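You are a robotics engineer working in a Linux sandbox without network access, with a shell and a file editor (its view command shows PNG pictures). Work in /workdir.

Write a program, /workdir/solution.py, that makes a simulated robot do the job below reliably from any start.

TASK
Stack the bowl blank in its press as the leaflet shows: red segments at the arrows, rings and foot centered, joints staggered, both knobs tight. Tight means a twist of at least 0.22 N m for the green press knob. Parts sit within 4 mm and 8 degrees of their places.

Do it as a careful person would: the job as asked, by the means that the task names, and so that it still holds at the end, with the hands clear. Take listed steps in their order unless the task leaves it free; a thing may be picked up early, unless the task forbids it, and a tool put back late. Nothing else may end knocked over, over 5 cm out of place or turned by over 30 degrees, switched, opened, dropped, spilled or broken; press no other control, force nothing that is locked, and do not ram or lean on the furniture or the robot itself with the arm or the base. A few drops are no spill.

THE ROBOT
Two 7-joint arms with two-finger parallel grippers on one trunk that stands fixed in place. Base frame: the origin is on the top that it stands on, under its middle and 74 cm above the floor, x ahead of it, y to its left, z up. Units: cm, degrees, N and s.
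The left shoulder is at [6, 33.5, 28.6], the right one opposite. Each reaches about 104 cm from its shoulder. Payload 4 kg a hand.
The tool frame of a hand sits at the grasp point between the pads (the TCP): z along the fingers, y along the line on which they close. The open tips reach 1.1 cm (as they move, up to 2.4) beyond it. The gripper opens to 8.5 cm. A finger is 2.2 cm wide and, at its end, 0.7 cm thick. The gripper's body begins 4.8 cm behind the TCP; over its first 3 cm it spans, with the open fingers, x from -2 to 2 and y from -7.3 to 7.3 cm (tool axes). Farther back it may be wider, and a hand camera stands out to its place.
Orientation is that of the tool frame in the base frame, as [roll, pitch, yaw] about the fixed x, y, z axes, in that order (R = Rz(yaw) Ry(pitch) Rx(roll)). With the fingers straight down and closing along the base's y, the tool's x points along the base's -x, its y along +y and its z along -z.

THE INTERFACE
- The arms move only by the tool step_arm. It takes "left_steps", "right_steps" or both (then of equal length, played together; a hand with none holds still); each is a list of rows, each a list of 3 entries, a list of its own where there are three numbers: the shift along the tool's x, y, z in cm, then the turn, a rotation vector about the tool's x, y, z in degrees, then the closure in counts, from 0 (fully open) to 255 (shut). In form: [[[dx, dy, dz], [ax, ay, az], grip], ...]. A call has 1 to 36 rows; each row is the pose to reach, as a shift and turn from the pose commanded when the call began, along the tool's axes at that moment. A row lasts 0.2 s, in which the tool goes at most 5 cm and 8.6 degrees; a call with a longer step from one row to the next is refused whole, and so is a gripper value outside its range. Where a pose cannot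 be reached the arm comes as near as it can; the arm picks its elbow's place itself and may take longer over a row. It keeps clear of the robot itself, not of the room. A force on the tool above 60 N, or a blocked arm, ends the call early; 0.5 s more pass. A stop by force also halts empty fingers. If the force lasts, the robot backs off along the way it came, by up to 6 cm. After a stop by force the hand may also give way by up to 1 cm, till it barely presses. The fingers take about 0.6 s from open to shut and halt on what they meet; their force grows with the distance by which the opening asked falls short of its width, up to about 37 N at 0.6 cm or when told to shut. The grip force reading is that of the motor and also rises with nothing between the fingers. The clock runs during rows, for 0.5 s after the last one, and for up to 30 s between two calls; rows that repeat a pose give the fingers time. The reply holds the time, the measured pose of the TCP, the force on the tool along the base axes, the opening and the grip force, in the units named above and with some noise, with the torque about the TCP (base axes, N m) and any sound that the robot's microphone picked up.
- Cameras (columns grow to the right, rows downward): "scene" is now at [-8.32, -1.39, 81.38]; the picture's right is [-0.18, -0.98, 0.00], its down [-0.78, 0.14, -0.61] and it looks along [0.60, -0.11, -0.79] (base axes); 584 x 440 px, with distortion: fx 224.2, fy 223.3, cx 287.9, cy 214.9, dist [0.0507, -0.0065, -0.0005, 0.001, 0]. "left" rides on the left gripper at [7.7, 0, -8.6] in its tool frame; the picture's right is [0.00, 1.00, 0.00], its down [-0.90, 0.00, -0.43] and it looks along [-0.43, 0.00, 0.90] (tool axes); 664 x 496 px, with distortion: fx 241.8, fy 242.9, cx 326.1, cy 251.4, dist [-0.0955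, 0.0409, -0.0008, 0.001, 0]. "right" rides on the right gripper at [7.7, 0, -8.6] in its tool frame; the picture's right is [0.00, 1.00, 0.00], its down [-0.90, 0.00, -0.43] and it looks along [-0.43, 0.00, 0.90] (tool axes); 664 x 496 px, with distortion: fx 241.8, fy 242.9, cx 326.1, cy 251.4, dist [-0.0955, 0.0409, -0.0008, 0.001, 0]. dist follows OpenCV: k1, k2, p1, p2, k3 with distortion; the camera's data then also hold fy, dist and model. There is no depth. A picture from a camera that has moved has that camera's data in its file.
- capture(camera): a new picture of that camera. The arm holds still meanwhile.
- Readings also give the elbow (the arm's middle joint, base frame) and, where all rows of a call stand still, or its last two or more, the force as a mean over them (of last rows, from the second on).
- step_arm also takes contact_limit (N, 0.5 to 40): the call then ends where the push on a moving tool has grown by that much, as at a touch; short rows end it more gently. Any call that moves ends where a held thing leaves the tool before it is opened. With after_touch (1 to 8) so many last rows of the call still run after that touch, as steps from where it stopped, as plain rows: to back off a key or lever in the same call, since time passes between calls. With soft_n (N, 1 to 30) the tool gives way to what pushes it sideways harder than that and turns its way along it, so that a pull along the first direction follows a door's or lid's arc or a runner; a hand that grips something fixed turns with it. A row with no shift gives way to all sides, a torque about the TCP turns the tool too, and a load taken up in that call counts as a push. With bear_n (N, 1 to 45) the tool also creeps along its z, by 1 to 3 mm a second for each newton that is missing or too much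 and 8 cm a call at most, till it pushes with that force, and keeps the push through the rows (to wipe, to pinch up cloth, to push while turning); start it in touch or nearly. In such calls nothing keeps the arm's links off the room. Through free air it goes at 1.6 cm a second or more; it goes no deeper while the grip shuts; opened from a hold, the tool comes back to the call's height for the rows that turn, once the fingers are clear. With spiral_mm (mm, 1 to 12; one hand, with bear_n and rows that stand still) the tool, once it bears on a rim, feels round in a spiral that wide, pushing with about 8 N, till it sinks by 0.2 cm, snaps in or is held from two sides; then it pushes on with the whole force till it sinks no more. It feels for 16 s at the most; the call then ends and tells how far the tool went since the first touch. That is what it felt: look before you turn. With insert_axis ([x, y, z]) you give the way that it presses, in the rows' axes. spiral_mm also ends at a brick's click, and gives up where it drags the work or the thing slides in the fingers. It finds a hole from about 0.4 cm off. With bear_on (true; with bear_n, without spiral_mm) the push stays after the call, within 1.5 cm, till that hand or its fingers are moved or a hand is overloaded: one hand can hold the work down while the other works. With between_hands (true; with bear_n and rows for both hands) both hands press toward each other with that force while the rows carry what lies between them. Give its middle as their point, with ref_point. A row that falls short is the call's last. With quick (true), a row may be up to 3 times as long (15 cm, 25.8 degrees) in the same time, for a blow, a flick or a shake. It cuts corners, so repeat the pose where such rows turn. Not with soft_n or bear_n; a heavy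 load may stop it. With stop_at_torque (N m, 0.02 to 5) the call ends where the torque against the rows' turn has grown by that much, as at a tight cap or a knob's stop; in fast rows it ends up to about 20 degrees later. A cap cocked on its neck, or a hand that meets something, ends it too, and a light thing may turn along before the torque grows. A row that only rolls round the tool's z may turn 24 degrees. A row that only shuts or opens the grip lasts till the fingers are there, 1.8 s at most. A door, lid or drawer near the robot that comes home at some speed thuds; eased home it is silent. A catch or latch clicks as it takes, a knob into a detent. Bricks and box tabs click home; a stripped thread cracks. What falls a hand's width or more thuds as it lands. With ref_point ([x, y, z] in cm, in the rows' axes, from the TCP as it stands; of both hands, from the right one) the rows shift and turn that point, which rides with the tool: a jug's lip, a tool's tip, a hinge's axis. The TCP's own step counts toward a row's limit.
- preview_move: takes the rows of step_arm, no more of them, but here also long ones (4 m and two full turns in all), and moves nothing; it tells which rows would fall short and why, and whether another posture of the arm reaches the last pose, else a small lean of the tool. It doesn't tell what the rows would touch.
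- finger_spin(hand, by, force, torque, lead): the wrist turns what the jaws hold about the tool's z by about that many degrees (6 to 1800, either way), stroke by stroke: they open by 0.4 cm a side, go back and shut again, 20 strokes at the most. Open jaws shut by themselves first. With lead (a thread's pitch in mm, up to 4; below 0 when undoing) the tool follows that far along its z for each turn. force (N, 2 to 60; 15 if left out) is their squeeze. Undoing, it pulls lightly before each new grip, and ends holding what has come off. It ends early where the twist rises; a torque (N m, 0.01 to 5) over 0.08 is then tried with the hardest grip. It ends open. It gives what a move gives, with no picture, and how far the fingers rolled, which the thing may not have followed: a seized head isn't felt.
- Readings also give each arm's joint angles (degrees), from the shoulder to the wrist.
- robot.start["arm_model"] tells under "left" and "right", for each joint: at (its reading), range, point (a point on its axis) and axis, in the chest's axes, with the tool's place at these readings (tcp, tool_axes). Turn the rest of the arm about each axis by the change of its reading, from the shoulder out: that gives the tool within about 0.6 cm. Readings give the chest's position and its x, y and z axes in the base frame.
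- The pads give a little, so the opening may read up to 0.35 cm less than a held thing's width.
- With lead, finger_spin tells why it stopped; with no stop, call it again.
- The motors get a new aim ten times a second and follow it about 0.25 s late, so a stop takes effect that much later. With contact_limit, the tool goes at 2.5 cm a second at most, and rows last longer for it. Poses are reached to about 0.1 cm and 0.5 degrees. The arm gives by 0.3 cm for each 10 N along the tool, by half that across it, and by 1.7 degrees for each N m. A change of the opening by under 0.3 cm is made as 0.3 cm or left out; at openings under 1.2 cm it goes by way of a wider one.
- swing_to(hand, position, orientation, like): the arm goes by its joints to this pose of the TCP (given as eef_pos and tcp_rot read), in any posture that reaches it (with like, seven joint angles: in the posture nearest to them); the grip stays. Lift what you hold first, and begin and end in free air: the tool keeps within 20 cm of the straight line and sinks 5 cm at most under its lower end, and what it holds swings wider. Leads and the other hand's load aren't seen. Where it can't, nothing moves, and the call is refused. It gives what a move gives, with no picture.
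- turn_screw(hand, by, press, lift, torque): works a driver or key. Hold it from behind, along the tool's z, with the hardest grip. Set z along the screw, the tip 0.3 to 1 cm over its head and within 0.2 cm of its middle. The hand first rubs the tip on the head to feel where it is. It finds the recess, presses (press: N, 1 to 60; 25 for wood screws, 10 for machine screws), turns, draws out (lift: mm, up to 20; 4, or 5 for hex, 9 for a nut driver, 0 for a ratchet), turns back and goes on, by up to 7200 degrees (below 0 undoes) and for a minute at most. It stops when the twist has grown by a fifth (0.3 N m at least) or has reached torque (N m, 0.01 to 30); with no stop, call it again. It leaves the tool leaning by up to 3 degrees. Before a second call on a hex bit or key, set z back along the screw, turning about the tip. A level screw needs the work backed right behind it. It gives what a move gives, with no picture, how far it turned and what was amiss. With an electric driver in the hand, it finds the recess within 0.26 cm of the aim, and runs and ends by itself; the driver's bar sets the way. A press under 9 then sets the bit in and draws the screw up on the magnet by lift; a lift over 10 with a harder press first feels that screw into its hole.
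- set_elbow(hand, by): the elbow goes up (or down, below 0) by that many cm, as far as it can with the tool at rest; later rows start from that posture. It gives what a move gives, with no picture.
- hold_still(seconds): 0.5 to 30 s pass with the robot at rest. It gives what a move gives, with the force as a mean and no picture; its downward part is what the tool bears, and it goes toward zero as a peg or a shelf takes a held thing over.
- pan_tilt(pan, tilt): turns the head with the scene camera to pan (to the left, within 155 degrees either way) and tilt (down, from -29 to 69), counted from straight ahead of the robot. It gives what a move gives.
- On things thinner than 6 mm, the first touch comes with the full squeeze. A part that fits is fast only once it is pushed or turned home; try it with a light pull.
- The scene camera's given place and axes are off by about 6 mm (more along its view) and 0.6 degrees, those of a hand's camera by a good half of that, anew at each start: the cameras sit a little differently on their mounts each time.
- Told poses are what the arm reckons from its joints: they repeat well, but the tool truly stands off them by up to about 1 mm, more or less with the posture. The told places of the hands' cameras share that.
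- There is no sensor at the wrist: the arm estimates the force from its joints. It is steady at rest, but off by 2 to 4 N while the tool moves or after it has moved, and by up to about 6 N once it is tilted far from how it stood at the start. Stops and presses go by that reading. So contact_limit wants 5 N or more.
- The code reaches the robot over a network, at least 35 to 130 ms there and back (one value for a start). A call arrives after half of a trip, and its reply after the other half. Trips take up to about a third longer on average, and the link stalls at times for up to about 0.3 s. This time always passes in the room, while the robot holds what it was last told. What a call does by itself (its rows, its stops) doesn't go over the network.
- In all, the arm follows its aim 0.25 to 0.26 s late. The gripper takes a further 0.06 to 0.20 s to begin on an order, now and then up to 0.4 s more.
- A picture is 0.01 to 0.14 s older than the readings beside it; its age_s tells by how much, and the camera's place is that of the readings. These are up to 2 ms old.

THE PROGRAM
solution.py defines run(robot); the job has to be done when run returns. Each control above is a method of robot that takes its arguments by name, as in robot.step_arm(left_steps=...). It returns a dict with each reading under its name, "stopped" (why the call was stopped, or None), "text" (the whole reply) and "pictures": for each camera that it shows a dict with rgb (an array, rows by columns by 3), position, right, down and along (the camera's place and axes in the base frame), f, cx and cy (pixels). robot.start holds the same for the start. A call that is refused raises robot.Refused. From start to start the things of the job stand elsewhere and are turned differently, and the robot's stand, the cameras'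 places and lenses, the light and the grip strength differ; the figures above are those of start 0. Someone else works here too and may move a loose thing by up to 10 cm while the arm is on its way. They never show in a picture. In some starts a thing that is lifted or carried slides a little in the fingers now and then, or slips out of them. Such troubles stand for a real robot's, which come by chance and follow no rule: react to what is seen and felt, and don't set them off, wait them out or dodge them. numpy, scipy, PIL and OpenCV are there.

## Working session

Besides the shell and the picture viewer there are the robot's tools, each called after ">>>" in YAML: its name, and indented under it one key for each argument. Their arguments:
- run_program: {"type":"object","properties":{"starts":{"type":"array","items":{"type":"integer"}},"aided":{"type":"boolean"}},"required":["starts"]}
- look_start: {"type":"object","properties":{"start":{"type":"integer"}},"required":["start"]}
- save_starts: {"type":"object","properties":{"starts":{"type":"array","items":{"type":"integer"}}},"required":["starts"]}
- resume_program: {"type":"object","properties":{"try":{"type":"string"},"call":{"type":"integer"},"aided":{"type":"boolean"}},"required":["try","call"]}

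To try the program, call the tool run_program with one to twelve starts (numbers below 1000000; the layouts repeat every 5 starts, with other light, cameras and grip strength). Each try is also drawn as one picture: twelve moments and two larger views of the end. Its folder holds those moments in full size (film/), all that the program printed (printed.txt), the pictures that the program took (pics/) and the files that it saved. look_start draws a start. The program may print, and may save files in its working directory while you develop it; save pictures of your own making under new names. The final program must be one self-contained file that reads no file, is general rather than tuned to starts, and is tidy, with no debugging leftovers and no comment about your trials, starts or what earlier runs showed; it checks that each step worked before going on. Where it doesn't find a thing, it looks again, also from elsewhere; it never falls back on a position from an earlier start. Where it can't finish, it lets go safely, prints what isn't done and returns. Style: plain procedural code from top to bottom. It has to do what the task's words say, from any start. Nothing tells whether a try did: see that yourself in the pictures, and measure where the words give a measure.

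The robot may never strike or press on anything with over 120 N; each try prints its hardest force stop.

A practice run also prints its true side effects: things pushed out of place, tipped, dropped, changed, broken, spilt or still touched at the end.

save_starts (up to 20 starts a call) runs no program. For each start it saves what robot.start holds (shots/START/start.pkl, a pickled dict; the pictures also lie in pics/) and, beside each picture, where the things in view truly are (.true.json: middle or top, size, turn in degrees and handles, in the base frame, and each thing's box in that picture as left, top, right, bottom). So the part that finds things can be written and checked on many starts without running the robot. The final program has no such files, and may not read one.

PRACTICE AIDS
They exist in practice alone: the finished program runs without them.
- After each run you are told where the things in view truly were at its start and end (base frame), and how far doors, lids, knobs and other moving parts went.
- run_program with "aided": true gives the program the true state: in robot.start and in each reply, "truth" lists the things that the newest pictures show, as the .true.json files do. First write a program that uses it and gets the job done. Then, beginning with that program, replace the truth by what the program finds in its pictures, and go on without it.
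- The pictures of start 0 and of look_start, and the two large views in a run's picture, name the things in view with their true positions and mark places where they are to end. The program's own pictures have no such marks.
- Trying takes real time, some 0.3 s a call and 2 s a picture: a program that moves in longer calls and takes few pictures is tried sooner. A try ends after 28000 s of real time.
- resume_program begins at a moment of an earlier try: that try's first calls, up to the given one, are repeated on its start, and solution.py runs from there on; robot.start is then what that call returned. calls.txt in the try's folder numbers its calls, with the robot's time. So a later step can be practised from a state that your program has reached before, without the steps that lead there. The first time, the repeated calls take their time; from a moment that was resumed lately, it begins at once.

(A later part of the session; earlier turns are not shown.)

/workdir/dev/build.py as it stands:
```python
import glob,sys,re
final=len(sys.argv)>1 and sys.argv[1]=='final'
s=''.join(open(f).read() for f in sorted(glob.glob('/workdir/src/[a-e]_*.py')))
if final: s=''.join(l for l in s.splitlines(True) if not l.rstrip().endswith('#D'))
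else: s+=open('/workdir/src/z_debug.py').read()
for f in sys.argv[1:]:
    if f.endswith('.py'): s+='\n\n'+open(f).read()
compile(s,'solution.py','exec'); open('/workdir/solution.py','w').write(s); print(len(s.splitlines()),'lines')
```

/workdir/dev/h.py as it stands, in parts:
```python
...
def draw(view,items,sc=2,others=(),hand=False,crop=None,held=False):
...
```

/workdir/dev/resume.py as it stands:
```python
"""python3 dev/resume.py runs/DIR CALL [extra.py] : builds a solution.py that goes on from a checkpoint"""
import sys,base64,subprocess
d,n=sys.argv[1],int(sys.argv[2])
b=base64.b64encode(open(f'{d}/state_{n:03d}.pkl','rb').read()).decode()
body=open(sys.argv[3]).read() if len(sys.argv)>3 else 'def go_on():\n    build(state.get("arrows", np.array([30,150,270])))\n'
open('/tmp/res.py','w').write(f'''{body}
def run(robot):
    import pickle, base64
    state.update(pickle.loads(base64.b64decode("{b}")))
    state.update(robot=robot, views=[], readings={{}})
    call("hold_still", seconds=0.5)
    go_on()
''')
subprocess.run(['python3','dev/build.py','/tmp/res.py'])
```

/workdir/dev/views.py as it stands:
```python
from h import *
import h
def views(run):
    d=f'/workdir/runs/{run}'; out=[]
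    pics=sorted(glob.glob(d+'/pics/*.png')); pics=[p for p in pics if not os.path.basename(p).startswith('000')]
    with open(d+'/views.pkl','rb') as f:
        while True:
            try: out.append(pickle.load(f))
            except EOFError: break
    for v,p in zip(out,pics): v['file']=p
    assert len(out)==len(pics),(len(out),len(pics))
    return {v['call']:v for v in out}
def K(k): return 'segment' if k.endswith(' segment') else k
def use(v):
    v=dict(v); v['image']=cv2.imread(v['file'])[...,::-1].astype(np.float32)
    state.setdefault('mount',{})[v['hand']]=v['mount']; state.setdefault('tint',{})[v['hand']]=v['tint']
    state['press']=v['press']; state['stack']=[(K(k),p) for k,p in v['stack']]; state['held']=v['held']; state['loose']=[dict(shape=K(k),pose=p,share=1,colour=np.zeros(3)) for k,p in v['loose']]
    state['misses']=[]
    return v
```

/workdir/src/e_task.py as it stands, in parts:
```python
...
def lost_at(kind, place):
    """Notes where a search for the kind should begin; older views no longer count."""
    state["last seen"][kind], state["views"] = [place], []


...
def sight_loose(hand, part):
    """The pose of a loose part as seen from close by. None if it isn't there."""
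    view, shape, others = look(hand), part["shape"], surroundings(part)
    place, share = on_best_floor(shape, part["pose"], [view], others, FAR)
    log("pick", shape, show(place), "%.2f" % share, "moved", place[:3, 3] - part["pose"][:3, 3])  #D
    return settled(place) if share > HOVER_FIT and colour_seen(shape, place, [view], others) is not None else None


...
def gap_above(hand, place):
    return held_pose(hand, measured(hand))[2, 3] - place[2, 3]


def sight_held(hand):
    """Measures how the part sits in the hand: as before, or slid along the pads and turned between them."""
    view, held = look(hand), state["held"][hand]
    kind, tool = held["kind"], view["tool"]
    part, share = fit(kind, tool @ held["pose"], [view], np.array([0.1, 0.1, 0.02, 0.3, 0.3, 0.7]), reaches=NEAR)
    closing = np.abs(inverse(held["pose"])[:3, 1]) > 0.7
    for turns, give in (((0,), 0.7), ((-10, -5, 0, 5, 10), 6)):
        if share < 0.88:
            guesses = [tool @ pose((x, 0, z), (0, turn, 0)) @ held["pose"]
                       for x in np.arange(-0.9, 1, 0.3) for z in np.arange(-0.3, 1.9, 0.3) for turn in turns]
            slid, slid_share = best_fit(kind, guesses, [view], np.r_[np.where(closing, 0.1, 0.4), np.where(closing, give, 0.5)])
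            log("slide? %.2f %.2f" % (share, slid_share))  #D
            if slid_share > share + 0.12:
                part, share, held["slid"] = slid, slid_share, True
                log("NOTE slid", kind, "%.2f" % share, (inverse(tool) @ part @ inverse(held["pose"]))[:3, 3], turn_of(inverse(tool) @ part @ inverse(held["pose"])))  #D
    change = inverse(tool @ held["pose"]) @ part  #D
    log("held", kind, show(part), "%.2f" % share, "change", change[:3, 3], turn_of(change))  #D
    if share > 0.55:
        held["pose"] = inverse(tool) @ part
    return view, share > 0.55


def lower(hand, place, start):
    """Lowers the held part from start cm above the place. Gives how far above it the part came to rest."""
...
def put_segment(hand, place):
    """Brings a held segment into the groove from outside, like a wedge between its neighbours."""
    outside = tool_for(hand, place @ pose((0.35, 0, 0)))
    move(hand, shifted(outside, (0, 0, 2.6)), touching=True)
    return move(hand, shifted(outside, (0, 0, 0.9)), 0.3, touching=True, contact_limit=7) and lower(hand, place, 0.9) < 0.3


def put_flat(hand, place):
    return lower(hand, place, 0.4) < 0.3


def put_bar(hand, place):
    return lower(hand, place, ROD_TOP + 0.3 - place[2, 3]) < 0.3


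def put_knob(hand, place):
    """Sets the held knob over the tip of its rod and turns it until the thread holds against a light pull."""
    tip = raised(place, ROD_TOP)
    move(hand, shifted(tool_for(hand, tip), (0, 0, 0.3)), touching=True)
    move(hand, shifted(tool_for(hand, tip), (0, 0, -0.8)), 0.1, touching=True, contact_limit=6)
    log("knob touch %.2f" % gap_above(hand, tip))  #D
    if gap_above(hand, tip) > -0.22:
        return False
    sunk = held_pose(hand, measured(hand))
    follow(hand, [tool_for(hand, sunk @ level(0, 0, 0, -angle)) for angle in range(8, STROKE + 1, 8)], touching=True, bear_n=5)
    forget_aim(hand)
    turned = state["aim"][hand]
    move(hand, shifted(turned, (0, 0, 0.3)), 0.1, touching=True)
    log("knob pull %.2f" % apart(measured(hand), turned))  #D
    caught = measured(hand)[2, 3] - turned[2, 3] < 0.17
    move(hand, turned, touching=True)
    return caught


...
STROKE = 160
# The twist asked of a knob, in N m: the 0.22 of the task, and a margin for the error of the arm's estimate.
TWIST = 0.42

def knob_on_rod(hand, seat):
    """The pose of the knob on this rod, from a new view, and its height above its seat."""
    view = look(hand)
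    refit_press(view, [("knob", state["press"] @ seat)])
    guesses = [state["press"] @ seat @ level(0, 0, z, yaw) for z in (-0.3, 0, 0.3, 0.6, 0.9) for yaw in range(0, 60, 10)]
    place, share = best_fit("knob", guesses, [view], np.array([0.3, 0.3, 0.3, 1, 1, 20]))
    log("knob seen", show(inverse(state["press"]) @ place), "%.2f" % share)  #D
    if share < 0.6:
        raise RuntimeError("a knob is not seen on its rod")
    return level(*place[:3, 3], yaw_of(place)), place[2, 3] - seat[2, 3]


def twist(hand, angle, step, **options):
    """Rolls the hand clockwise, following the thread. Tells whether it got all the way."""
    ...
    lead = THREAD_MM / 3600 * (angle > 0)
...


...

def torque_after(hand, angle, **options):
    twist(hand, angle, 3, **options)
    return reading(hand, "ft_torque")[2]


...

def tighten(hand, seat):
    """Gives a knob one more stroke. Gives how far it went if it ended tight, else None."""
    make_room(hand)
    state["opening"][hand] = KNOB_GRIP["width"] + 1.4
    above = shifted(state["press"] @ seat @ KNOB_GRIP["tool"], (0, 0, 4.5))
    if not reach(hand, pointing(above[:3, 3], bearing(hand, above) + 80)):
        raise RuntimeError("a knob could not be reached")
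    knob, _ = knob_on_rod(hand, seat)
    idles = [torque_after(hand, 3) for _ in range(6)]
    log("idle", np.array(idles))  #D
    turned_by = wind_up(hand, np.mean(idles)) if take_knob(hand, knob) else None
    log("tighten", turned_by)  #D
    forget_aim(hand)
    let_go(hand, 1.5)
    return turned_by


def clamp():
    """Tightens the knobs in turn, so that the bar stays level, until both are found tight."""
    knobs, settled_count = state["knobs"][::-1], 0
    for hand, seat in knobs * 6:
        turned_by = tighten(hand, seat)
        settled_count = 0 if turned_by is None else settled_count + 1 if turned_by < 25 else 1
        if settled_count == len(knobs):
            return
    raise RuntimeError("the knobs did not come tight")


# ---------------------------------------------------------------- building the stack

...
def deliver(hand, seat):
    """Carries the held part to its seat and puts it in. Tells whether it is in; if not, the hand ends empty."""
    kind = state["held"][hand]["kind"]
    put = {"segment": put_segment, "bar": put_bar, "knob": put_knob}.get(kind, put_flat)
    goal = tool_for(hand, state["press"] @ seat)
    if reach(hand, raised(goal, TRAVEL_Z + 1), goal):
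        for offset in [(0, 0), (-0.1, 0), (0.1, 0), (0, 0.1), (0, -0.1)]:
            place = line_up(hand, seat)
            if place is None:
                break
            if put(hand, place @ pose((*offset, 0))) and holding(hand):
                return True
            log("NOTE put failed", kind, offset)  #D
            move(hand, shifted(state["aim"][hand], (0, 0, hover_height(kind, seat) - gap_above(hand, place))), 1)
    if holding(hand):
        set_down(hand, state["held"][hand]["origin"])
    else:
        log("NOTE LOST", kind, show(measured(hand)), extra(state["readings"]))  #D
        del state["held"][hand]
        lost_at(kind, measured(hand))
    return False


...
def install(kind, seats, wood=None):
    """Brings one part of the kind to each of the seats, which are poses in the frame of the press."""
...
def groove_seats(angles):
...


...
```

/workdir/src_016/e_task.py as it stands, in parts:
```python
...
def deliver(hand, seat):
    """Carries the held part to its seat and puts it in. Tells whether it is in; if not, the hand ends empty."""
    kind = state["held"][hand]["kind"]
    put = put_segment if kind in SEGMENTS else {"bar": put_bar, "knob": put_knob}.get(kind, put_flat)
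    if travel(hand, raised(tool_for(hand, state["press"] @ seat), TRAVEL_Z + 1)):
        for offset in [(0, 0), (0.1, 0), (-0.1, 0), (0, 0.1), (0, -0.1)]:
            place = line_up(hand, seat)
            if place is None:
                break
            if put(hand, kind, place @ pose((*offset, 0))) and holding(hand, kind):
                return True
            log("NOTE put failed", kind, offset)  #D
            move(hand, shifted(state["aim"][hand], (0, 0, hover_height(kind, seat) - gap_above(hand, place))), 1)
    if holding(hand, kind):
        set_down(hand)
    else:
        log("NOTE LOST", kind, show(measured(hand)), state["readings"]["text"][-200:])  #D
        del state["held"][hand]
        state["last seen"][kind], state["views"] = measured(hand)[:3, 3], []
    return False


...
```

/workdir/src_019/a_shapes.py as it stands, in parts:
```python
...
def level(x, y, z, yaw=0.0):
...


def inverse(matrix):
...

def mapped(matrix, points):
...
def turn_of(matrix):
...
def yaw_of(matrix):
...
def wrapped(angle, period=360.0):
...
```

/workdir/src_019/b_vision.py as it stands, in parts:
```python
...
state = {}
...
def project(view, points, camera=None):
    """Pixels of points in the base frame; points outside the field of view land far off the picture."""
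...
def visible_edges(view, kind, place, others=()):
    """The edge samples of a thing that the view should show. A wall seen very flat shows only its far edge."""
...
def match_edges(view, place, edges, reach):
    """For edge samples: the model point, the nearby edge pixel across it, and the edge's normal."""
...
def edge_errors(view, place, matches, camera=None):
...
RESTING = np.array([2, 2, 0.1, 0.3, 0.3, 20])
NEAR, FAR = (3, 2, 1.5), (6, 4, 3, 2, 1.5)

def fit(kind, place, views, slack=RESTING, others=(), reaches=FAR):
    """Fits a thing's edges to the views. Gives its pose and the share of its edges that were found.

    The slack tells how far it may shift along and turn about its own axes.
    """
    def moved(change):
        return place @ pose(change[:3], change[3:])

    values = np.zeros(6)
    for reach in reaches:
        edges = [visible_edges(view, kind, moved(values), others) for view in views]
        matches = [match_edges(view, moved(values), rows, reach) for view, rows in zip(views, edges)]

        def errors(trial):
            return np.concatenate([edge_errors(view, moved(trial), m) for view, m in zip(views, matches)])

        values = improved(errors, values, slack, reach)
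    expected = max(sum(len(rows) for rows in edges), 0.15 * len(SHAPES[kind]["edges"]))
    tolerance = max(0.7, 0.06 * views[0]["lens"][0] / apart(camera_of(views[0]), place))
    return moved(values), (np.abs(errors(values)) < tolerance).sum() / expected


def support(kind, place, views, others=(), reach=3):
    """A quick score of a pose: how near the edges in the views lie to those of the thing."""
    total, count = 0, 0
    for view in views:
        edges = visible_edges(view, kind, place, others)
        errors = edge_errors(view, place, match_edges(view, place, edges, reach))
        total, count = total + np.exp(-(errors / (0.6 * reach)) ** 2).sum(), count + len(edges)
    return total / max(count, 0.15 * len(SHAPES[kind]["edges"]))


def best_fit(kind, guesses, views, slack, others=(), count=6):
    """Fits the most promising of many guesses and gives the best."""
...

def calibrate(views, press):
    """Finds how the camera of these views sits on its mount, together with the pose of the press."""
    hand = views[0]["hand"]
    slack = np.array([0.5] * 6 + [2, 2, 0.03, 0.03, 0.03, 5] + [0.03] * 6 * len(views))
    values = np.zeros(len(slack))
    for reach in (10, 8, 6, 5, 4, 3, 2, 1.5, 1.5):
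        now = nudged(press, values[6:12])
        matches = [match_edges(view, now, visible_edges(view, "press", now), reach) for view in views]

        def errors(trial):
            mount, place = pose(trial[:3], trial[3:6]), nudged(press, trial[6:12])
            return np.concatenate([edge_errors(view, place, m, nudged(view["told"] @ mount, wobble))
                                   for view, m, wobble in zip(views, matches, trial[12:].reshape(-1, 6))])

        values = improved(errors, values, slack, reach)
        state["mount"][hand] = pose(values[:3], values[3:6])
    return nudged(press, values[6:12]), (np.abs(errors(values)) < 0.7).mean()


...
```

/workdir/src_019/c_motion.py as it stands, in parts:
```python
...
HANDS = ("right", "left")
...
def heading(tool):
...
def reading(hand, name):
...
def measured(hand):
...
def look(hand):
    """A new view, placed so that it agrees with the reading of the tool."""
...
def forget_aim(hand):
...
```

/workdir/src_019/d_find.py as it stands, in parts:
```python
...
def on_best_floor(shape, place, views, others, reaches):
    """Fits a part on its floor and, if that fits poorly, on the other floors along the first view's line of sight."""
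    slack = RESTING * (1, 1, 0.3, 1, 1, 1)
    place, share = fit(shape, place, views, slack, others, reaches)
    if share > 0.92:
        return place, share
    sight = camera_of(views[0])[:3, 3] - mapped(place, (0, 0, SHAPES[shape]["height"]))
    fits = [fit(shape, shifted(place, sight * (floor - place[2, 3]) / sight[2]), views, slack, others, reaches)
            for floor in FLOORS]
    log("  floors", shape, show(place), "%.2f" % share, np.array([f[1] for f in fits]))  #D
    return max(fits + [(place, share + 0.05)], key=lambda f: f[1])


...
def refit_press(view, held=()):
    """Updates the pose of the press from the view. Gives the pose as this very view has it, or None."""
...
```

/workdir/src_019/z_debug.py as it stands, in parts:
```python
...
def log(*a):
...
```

```bash
cd /workdir && python3 - <<'EOF'
p='src/d_find.py'; s=open(p).read()
s=s.replace('''    slack = RESTING * (1, 1, 0.3, 1, 1, 1)
    place, share = fit(shape, place, views, slack, others, reaches)
    if share > 0.92:
''','''    slack = RESTING * (1, 1, 0.6, 1, 1, 1)
    place, share = fit(shape, place, views, slack, others, reaches)
    if share > 0.9:
''')
s=s.replace('''    return max(fits + [(place, share + 0.05)], key=lambda f: f[1])''','''    return max([(place, share)] + [f for f in fits if f[1] > share + 0.08], key=lambda f: f[1])''')
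open(p,'w').write(s)

p='src/e_task.py'; s=open(p).read()
s=s.replace('''    place, share = on_best_floor(shape, part["pose"], [view], others, FAR)
''','''    place, share = fit(shape, part["pose"], [view], RESTING, others)
    if share < 0.9:
        steps = np.arange(-0.9, 1, 0.3)
        guesses = [part["pose"] @ level(x, y, 0, yaw) for x in steps for y in steps for yaw in (-6, 0, 6)]
        place, share = max((place, share), best_fit(shape, guesses, [view], RESTING, others), key=lambda f: f[1])
        place, share = on_best_floor(shape, place, [view], others, FAR)
''')
s=s.replace('lower(hand, place, 0.9) < 0.3','lower(hand, place, 0.9) < 0.4')
s=s.replace('''    return lower(hand, place, 0.4) < 0.3''','''    return lower(hand, place, 0.5) < 0.5''')
s=s.replace('''ROD_TOP + 0.3 - place[2, 3]) < 0.3''','''ROD_TOP + 0.3 - place[2, 3]) < 0.6''')
s=s.replace('gap_above(hand, tip) > -0.22','gap_above(hand, tip) > -0.17')
s=s.replace('TWIST = 0.42','TWIST = 0.35')
a=s.index('def torque_after('); b=s.index('def tighten(')
s=s[:a]+'''def torque_after(hand, angle):
    twist(hand, angle, 3)
    return reading(hand, "ft_torque")[2]


def wind_up(hand, knob, idle):
    """Turns a gripped knob on in short steps, by one stroke at most. Gives how far it went if it ended tight, else None.

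    The torque reading errs anew with each step, so several are averaged. A knob that stands
    fast also shows in jaws that are pried open, or in a press that begins to turn along.
    """
    felt, turned_by, width, press = [], 0, reading(hand, "width"), state["press"]
    while turned_by < STROKE - 6:
        lately = np.mean(felt[-4:]) if len(felt) > 2 else TWIST
        step = 6 if lately < 0.2 else 2 if felt and felt[-1] > 0.5 else 3
        felt.append(torque_after(hand, step) - idle)
        turned_by += step
        if lately > 0.25 and len(felt) % 5 == 0:
            refit_press(look(hand), [("knob", knob)])
        lag = wrapped(heading(measured(hand)) - heading(state["aim"][hand]))  #D
        log("   twist %.0f T %.2f lag %.2f w %.2f" % (turned_by, felt[-1], lag, reading(hand, "width") - width), "STOP" if state["readings"]["stopped"] else "")  #D
        if (any(np.mean(felt[-count:]) > TWIST + 0.5 / np.sqrt(count) for count in range(1, len(felt) + 1))
                or lately > TWIST and reading(hand, "width") > width + 0.11
                or wrapped(yaw_of(press) - yaw_of(state["press"])) > 2):
            return turned_by
    return None


'''+s[b:]
s=s.replace('wind_up(hand, np.mean(idles))','wind_up(hand, knob, np.mean(idles))')
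a=s.index('def clamp('); b=s.index('# ---------------------------------------------------------------- building the stack')
s=s[:a]+'''def clamp():
    """Tightens the knobs in turn, so that the bar stays level, until each has been found tight twice in a row."""
    strokes = []
    for hand, seat in state["knobs"][::-1] * 7:
        strokes.append(tighten(hand, seat))
        if len(strokes) >= 4 and None not in strokes[-4:] and max(strokes[-2:]) < 45:
            return
    raise RuntimeError("the knobs did not come tight")


'''+s[b:]
s=s.replace('''        for offset in [(0, 0), (-0.1, 0), (0.1, 0), (0, 0.1), (0, -0.1)]:''','''        for offset in [(0, 0), (0.1, 0), (-0.1, 0), (0, 0.1), (0, -0.1)]:''')
open(p,'w').write(s)
EOF
ls runs/017_start14/*.pkl; cat > dev/r14.py <<'EOF'
def go_on():
    COL={'red':(0.6,-0.28,4.7),'dark':(0.27,-0.2,4.6),'pale':(0.04,-0.08,5.4)}
    K=lambda k:'segment' if k.endswith(' segment') else k
    state["loose"]=[dict(shape=K(p["kind"]),pose=p["pose"],share=1,colour=np.array(COL.get(p["kind"].split()[0],(0,0,0)))) for p in state["loose"] if p["kind"]!="dark segment"]
    state["stack"]=[(K(k),p) for k,p in state["stack"]]
    state["spots"]=[("segment",level(*p)) for p in state["origins"]]; state["misses"]=[]; state["last seen"]={}; state["held"]={}
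    for hand in HANDS: forget_aim(hand)
    state["opening"]["left"]=1.6
    lost_at("segment", measured("left"))
    arrows=state["arrows"]
    install("segment", groove_seats(arrows + 60), "dark")
EOF
sed -n 104,108p runs/017_start14/calls.txt | cut -c1-100
```

```text
runs/017_start14/state_062.pkl
runs/017_start14/state_083.pkl
runs/017_start14/state_099.pkl
runs/017_start14/state_209.pkl
runs/017_start14/state_328.pkl
runs/017_start14/views.pkl
104 224.4 s step_arm
105 226.1 s step_arm
106 228.8 s step_arm
107 228.9 s preview_move
108 232.7 s step_arm
```

```bash
cd /workdir && python3 dev/resume.py runs/017_start14 99 dev/r14.py
```

```text
1640 lines
```

>>> resume_program:
  try: "017_start14"
  call: 106

```text
start 14: the program ran to its end; ended at 411 s after 82 calls; force stops 0; side effects: none; picture: runs/020_start14/film.png
truly, at the start (base frame, cm): bowl press middle [42.7, 3.6, 7.1], turned 43.0 degrees; red segment middle [23.1, -25.6, 2.0], turned 135.0 degrees; pale segment middle [23.0, -35.0, 2.0], turned -42.0 degrees; dark segment middle [18.4, -20.9, 2.0], turned 139.0 degrees; pale segment middle [37.2, -20.8, 2.0], turned 138.0 degrees; red segment middle [27.9, -11.4, 2.0], turned 136.0 degrees; pale segment middle [27.8, -20.9, 2.0], turned -47.0 degrees; dark segment middle [27.7, -30.3, 2.0], turned 131.0 degrees; pale segment middle [13.7, -25.7, 2.0], turned -49.0 degrees; red segment middle [32.5, -25.5, 2.0], turned -47.0 degrees; pale segment middle [23.1, -16.2, 2.0], turned -44.0 degrees; dark segment middle [32.5, -16.1, 2.0], turned 138.0 degrees; pale segment middle [18.3, -30.3, 2.0], turned -41.0 degrees; large glued ring middle [66.8, 14.3, 1.8], turned 45.0 degrees; small glued ring middle [55.4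, 25.7, 1.8], turned 55.0 degrees; bowl foot middle [20.2, -6.7, 2.3], turned 45.0 degrees
truly, at the end (base frame, cm): bowl press middle [42.7, 3.6, 7.1], turned 43.0 degrees; red segment middle [47.2, -1.4, 3.2], turned -47.0 degrees; pale segment middle [23.0, -35.0, 2.0], turned -42.0 degrees; dark segment middle [49.0, 5.3, 3.4], turned 13.0 degrees; pale segment middle [37.2, -20.8, 2.0], turned 138.0 degrees; red segment middle [36.3, 2.0, 3.2], turned -167.0 degrees; pale segment middle [27.8, -20.9, 2.0], turned -47.0 degrees; dark segment middle [38.4, 8.4, 3.2], turned 133.0 degrees; pale segment middle [13.7, -25.7, 2.0], turned -49.0 degrees; red segment middle [44.7, 9.8, 3.2], turned 73.0 degrees; pale segment middle [23.1, -16.2, 2.0], turned -44.0 degrees; dark segment middle [40.9, -2.8, 3.2], turned -107.0 degrees; pale segment middle [18.3, -30.3, 2.0], turned -41.0 degrees; large glued ring middle [66.8, 14.3, 1.8], turned 45.0 degrees; small glued ring middle [55.4, 25.7, 1.8], turned 55.0 degrees; bowl foot middle [20.2, -6.7, 2.3], turned 45.0 degrees
NOTE move aside segment on its narrow side (47.02 -13.92 0.00 | yaw -106.2 lean 0.0) 4 True
NOTE set down segment (23.07 -25.63 0.90 | yaw 150.0 lean 0.0)
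PLACED segment 0.94 error [ 0.14 -0.06  0.08  0.15 -0.04  0.48]
NOTE slid segment 0.77 [0.07 0.03 0.1 ] [0.03 0.09 0.01]
NOTE slid segment 1.00 [-0.3   0.04  0.89] [  0.06 -10.48  -0.01]
PLACED segment 0.93 error [-0.07  0.18  0.11 -0.22 -0.13  0.2 ]
PLACED segment 0.98 error [ 0.11  0.04  0.03  0.13 -0.11  0.42]
```

```bash
cd /workdir && grep -n "slid\|held\|PLAN\|lowered\|slide" runs/020_start14/log.txt | sed -n 1,22p | cut -c1-190 | tr -s ' '; cd dev; cat > t1.py <<'EOF'
from views import *
V=views('019_start21'); ims=[]
for c in (260,262,266):
    u=use(V[c]); hp=V[c]['held']['left']['pose']; P=u['tool']@hp
    if c==260: h0=hp
    h1=V[262]['held']['left']['pose']
    for q in (h0,h1):
        im=draw(u,[('segment',u['tool']@q)],6); cx,cy=project(u,mapped(u['tool']@h0,[(0,0,1.1)]))[0]*6
        ims.append(im[int(cy)-260:int(cy)+260,int(cx)-240:int(cx)+240])
cv2.imwrite('../v/a.png',np.vstack([np.hstack(ims[0::2]),np.hstack(ims[1::2])]))
EOF
python3 t1.py
```

```text
53:[108 248s] PLAN segment on its narrow side (47.02 -13.92 0.00 | yaw -106.2 lean 0.0) (23.07 -25.63 0.90 | yaw 150.0 lean 0.0) left 33 1.3 cost 1.6 3.2 further 9.2 24
87:[126 310s] PLAN segment (32.58 -16.20 0.90 | yaw 138.4 lean 0.0) (40.74 -2.80 2.10 | yaw -107.2 lean 0.0) left 3 1.3 cost 0.1 0.2 further 1.5 1
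98:[133 328s] held segment (40.63 -2.85 17.74 | yaw -107.6 lean 0.2) 1.00 change [ 0.02 -0.09 0.01] [-0.1 -0.02 -0.19]
102:[135 330s] held segment (40.75 -2.77 4.87 | yaw -107.2 lean 0.2) 0.97 change [-0.01 -0.02 0. ] [-0.05 0.01 -0.01]
108:[139 336s] lowered: gap -0.15
115:[143 338s] PLAN segment (22.97 -25.50 0.90 | yaw 154.9 lean 0.0) (49.14 4.98 2.10 | yaw 12.9 lean 0.0) left 1 1.3 cost 0.2 1.1 further 0.5 1
128:[152 364s] slide? 0.60 0.77
129:[152 364s] NOTE slid segment 0.77 [0.07 0.03 0.1 ] [0.03 0.09 0.01]
130:[152 364s] slide? 0.77 1.00
131:[152 364s] NOTE slid segment 1.00 [-0.3 0.04 0.89] [ 0.06 -10.48 -0.01]
132:[152 364s] held segment (49.31 4.43 16.63 | yaw 12.9 lean 10.5) 1.00 change [ 0.04 -0.61 -0.96] [-10.48 0.05 0.03]
136:[154 366s] held segment (49.18 4.99 4.89 | yaw 13.1 lean 0.1) 0.95 change [ 0.01 -0.01 0. ] [0.01 0.01 0.08]
142:[158 372s] lowered: gap -0.30
150:[162 374s] PLAN segment (27.76 -30.47 0.90 | yaw 131.8 lean 0.0) (38.28 8.33 2.10 | yaw 132.8 lean 0.0) left 0 1.3 cost 0.8 0.2 further 0.0 1
164:[172 400s] held segment (38.25 8.31 17.53 | yaw 132.8 lean 0.1) 1.00 change [0.01 0.09 0. ] [-0.03 0.01 0.05]
168:[174 402s] held segment (38.36 8.36 4.87 | yaw 132.8 lean 0.2) 1.00 change [-0.03 0. -0. ] [-0. -0.01 0.03]
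174:[178 408s] lowered: gap 0.13
```

View /workdir/v/a.png

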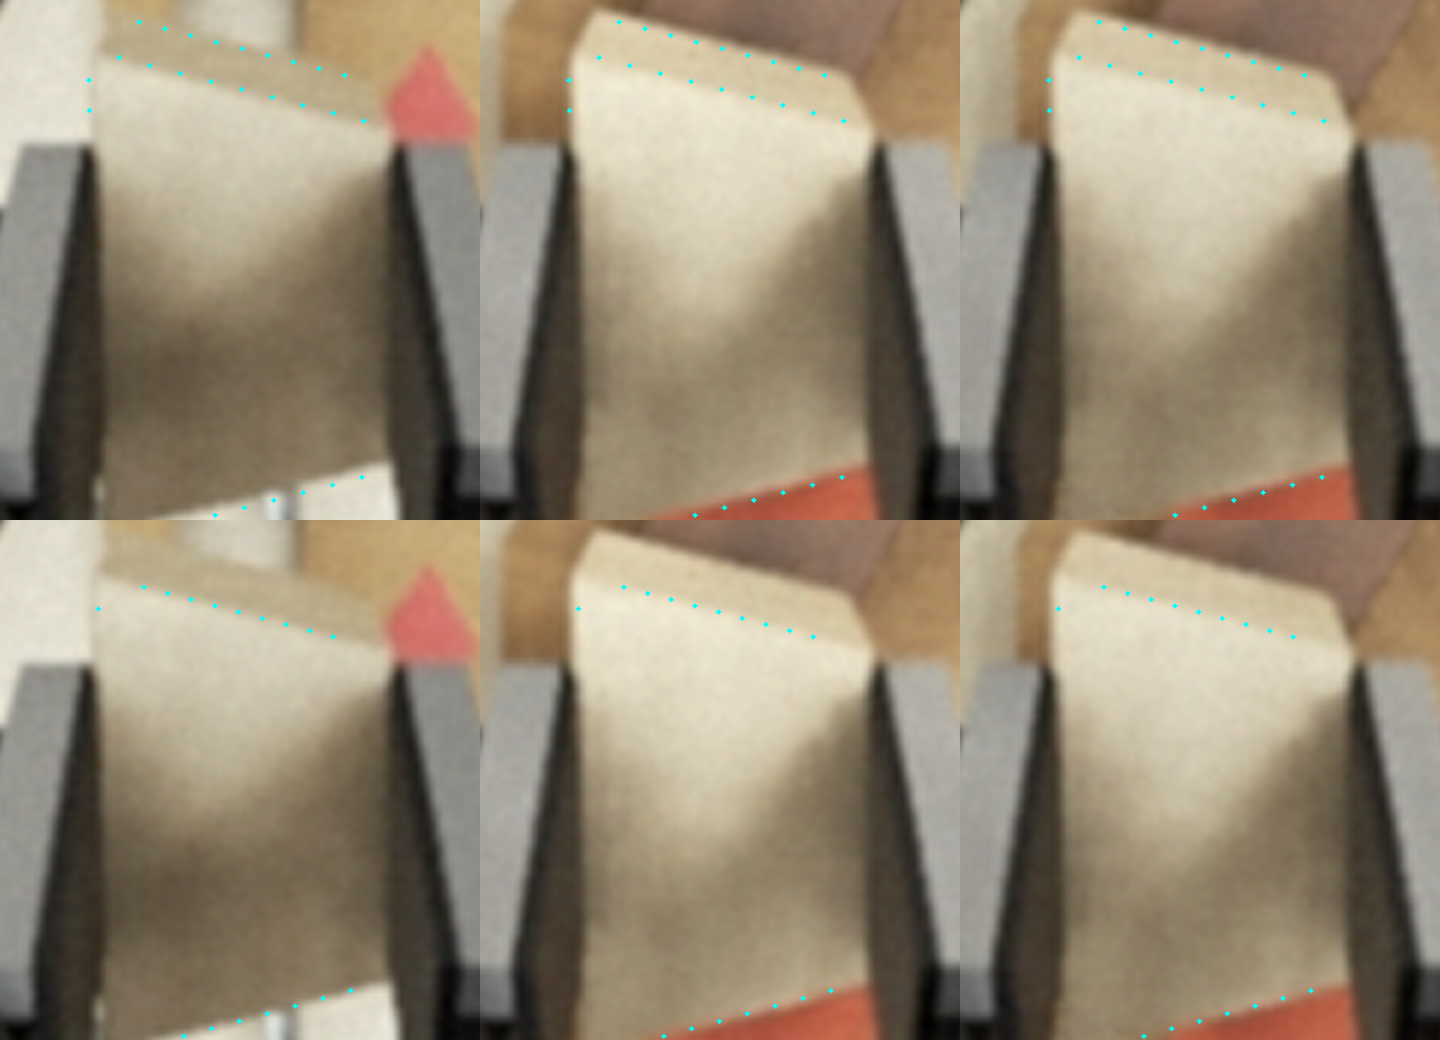

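```bash
cd /workdir && python3 - <<'EOF'
p='src/b_vision.py'; s=open(p).read()
s=s.replace('''def fit(kind, place, views, slack=RESTING, others=(), reaches=FAR):
    """Fits a thing's edges to the views. Gives its pose and the share of its edges that were found.

    The slack tells how far it may shift along and turn about its own axes.
''','''def fit(kind, place, views, slack=RESTING, others=(), reaches=FAR, fewest=0):
    """Fits a thing's edges to the views. Gives its pose and the share of its edges that were found.

    The slack tells how far it may shift along and turn about its own axes. The share
    counts on at least the fewest edge samples, so that a pose gains nothing by hiding some.
''')
s=s.replace('''    expected = max(sum(len(rows) for rows in edges), 0.15''','''    expected = max(sum(len(rows) for rows in edges), fewest, 0.15''')
a=s.index('def support('); b=s.index('def calibrate(')
s=s[:a]+'''def support(kind, place, view, others, fewest):
    """A quick score of a pose: how near the edges in the view lie to those of the thing."""
    edges = visible_edges(view, kind, place, others)
    errors = edge_errors(view, place, match_edges(view, place, edges, 3))
    return np.exp(-(errors / 1.8) ** 2).sum() / max(len(edges), fewest, 1)


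def best_fit(kind, expected, guesses, view, slack, others=()):
    """Fits the most promising of many guesses round the expected pose, and gives the best."""
    fewest = len(visible_edges(view, kind, expected, others))
    ranked = sorted(guesses, key=lambda guess: -support(kind, guess, view, others, fewest))
    return max((fit(kind, guess, [view], slack, others, (4,) + NEAR, fewest) for guess in ranked[:6]), key=lambda f: f[1])


'''+s[b:]
open(p,'w').write(s)
p='src/e_task.py'; s=open(p).read()
s=s.replace('best_fit(shape, guesses, [view], RESTING, others)','best_fit(shape, part["pose"], guesses, view, RESTING, others)')
s=s.replace('''            slid, slid_share = best_fit(kind, guesses, [view], np.r_[np.where(closing, 0.1, 0.4), np.where(closing, give, 0.5)])''','''            slack = np.r_[np.where(closing, 0.1, 0.4), np.where(closing, give, 0.5)]
            slid, slid_share = best_fit(kind, part, guesses, view, slack)''')
s=s.replace('best_fit("knob", guesses, [view], np','best_fit("knob", state["press"] @ seat, guesses, view, np')
open(p,'w').write(s)
EOF
cd dev; cat > slid.py <<'EOF'
from views import *
import re
for d in sorted(glob.glob('/workdir/runs/01[679]_*'))+['/workdir/runs/020_start14']:
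    run=os.path.basename(d)
    try: V=views(run)
    except Exception as e: continue
    seen=set()
    for m in re.finditer(r'\[(\d+) \d+s\] NOTE slid (.*)',open(d+'/log.txt').read()):
        c=int(m[1])
        if c in seen or c not in V or not V[c].get('held'): continue
        seen.add(c); u=use(V[c]); hand=u['hand']; hd=dict(state['held'][hand]); hd['kind']=K(hd['kind']); state['held']={hand:hd}
        nums=[float(x) for x in re.findall(r'-?\d+\.\d*',m[2])]
        if max(abs(x) for x in nums[1:4])<0.3 and abs(nums[5])<2: continue
        out=[]; h.look=lambda hand:u; h.log=lambda *a:out.append(a); p0=hd['pose']; sight_held(hand)
        ch=hd['pose']@inverse(p0)
        print(run[:3],run[9:],c,hd['kind'],'old',np.array(nums[1:4]),nums[5],'| new',ch[:3,3],'%.1f'%turn_of(ch)[1],[a[0][7:] for a in out if 'slide?' in a[0]])
EOF
python3 slid.py
```

```text
017 10 130 segment old [-0.7  -0.07  0.01] 2.83 | new [-0.27  0.03 -0.35] 0.0 ['0.30 0.95']
017 11 142 segment old [-0.15  0.02 -0.17] 9.13 | new [ 0.   -0.08 -0.  ] 0.0 []
017 11 199 segment old [-0.17  0.02 -0.16] 9.29 | new [-0.   -0.07 -0.  ] 0.0 []
017 11 249 segment old [-0.23  0.04 -0.07] 9.26 | new [-0.    0.05 -0.  ] 0.0 []
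017 11 313 segment old [-0.17 -0.04 -0.12] 9.13 | new [ 0.01 -0.09  0.01] 0.0 []
017 11 567 bar old [-0.2   0.02 -0.07] 4.62 | new [-0.19  0.02 -0.09] 4.6 ['0.51 0.75', '0.75 1.00']
017 13 160 segment old [-0.27  0.01 -0.03] 10.56 | new [0.02 0.02 0.02] -0.0 []
017 9 213 segment old [ 0.35  0.06 -0.05] -9.66 | new [ 0.05  0.02 -0.06] -0.0 ['0.85 1.00']
019 21 54 segment old [-0.35 -0.02 -0.09] -0.17 | new [-0.35 -0.02 -0.09] -0.2 ['0.50 0.93']
019 21 260 segment old [-0.32 -0.04  0.73] -8.82 | new [ 0.33  0.01 -0.09] -3.5 ['0.67 0.70', '0.67 0.90']
019 23 186 segment old [-0.13 -0.11 -0.73] 0.2 | new [-0.13 -0.11 -0.73] 0.2 ['0.50 0.90']
019 23 343 segment old [-0.08  0.01  0.33] 0.32 | new [-0.08  0.01  0.33] 0.3 ['0.77 0.90']
019 23 444 knob old [0.03 0.02 0.33] 0.16 | new [0.03 0.02 0.33] 0.2 ['0.57 0.93']
```

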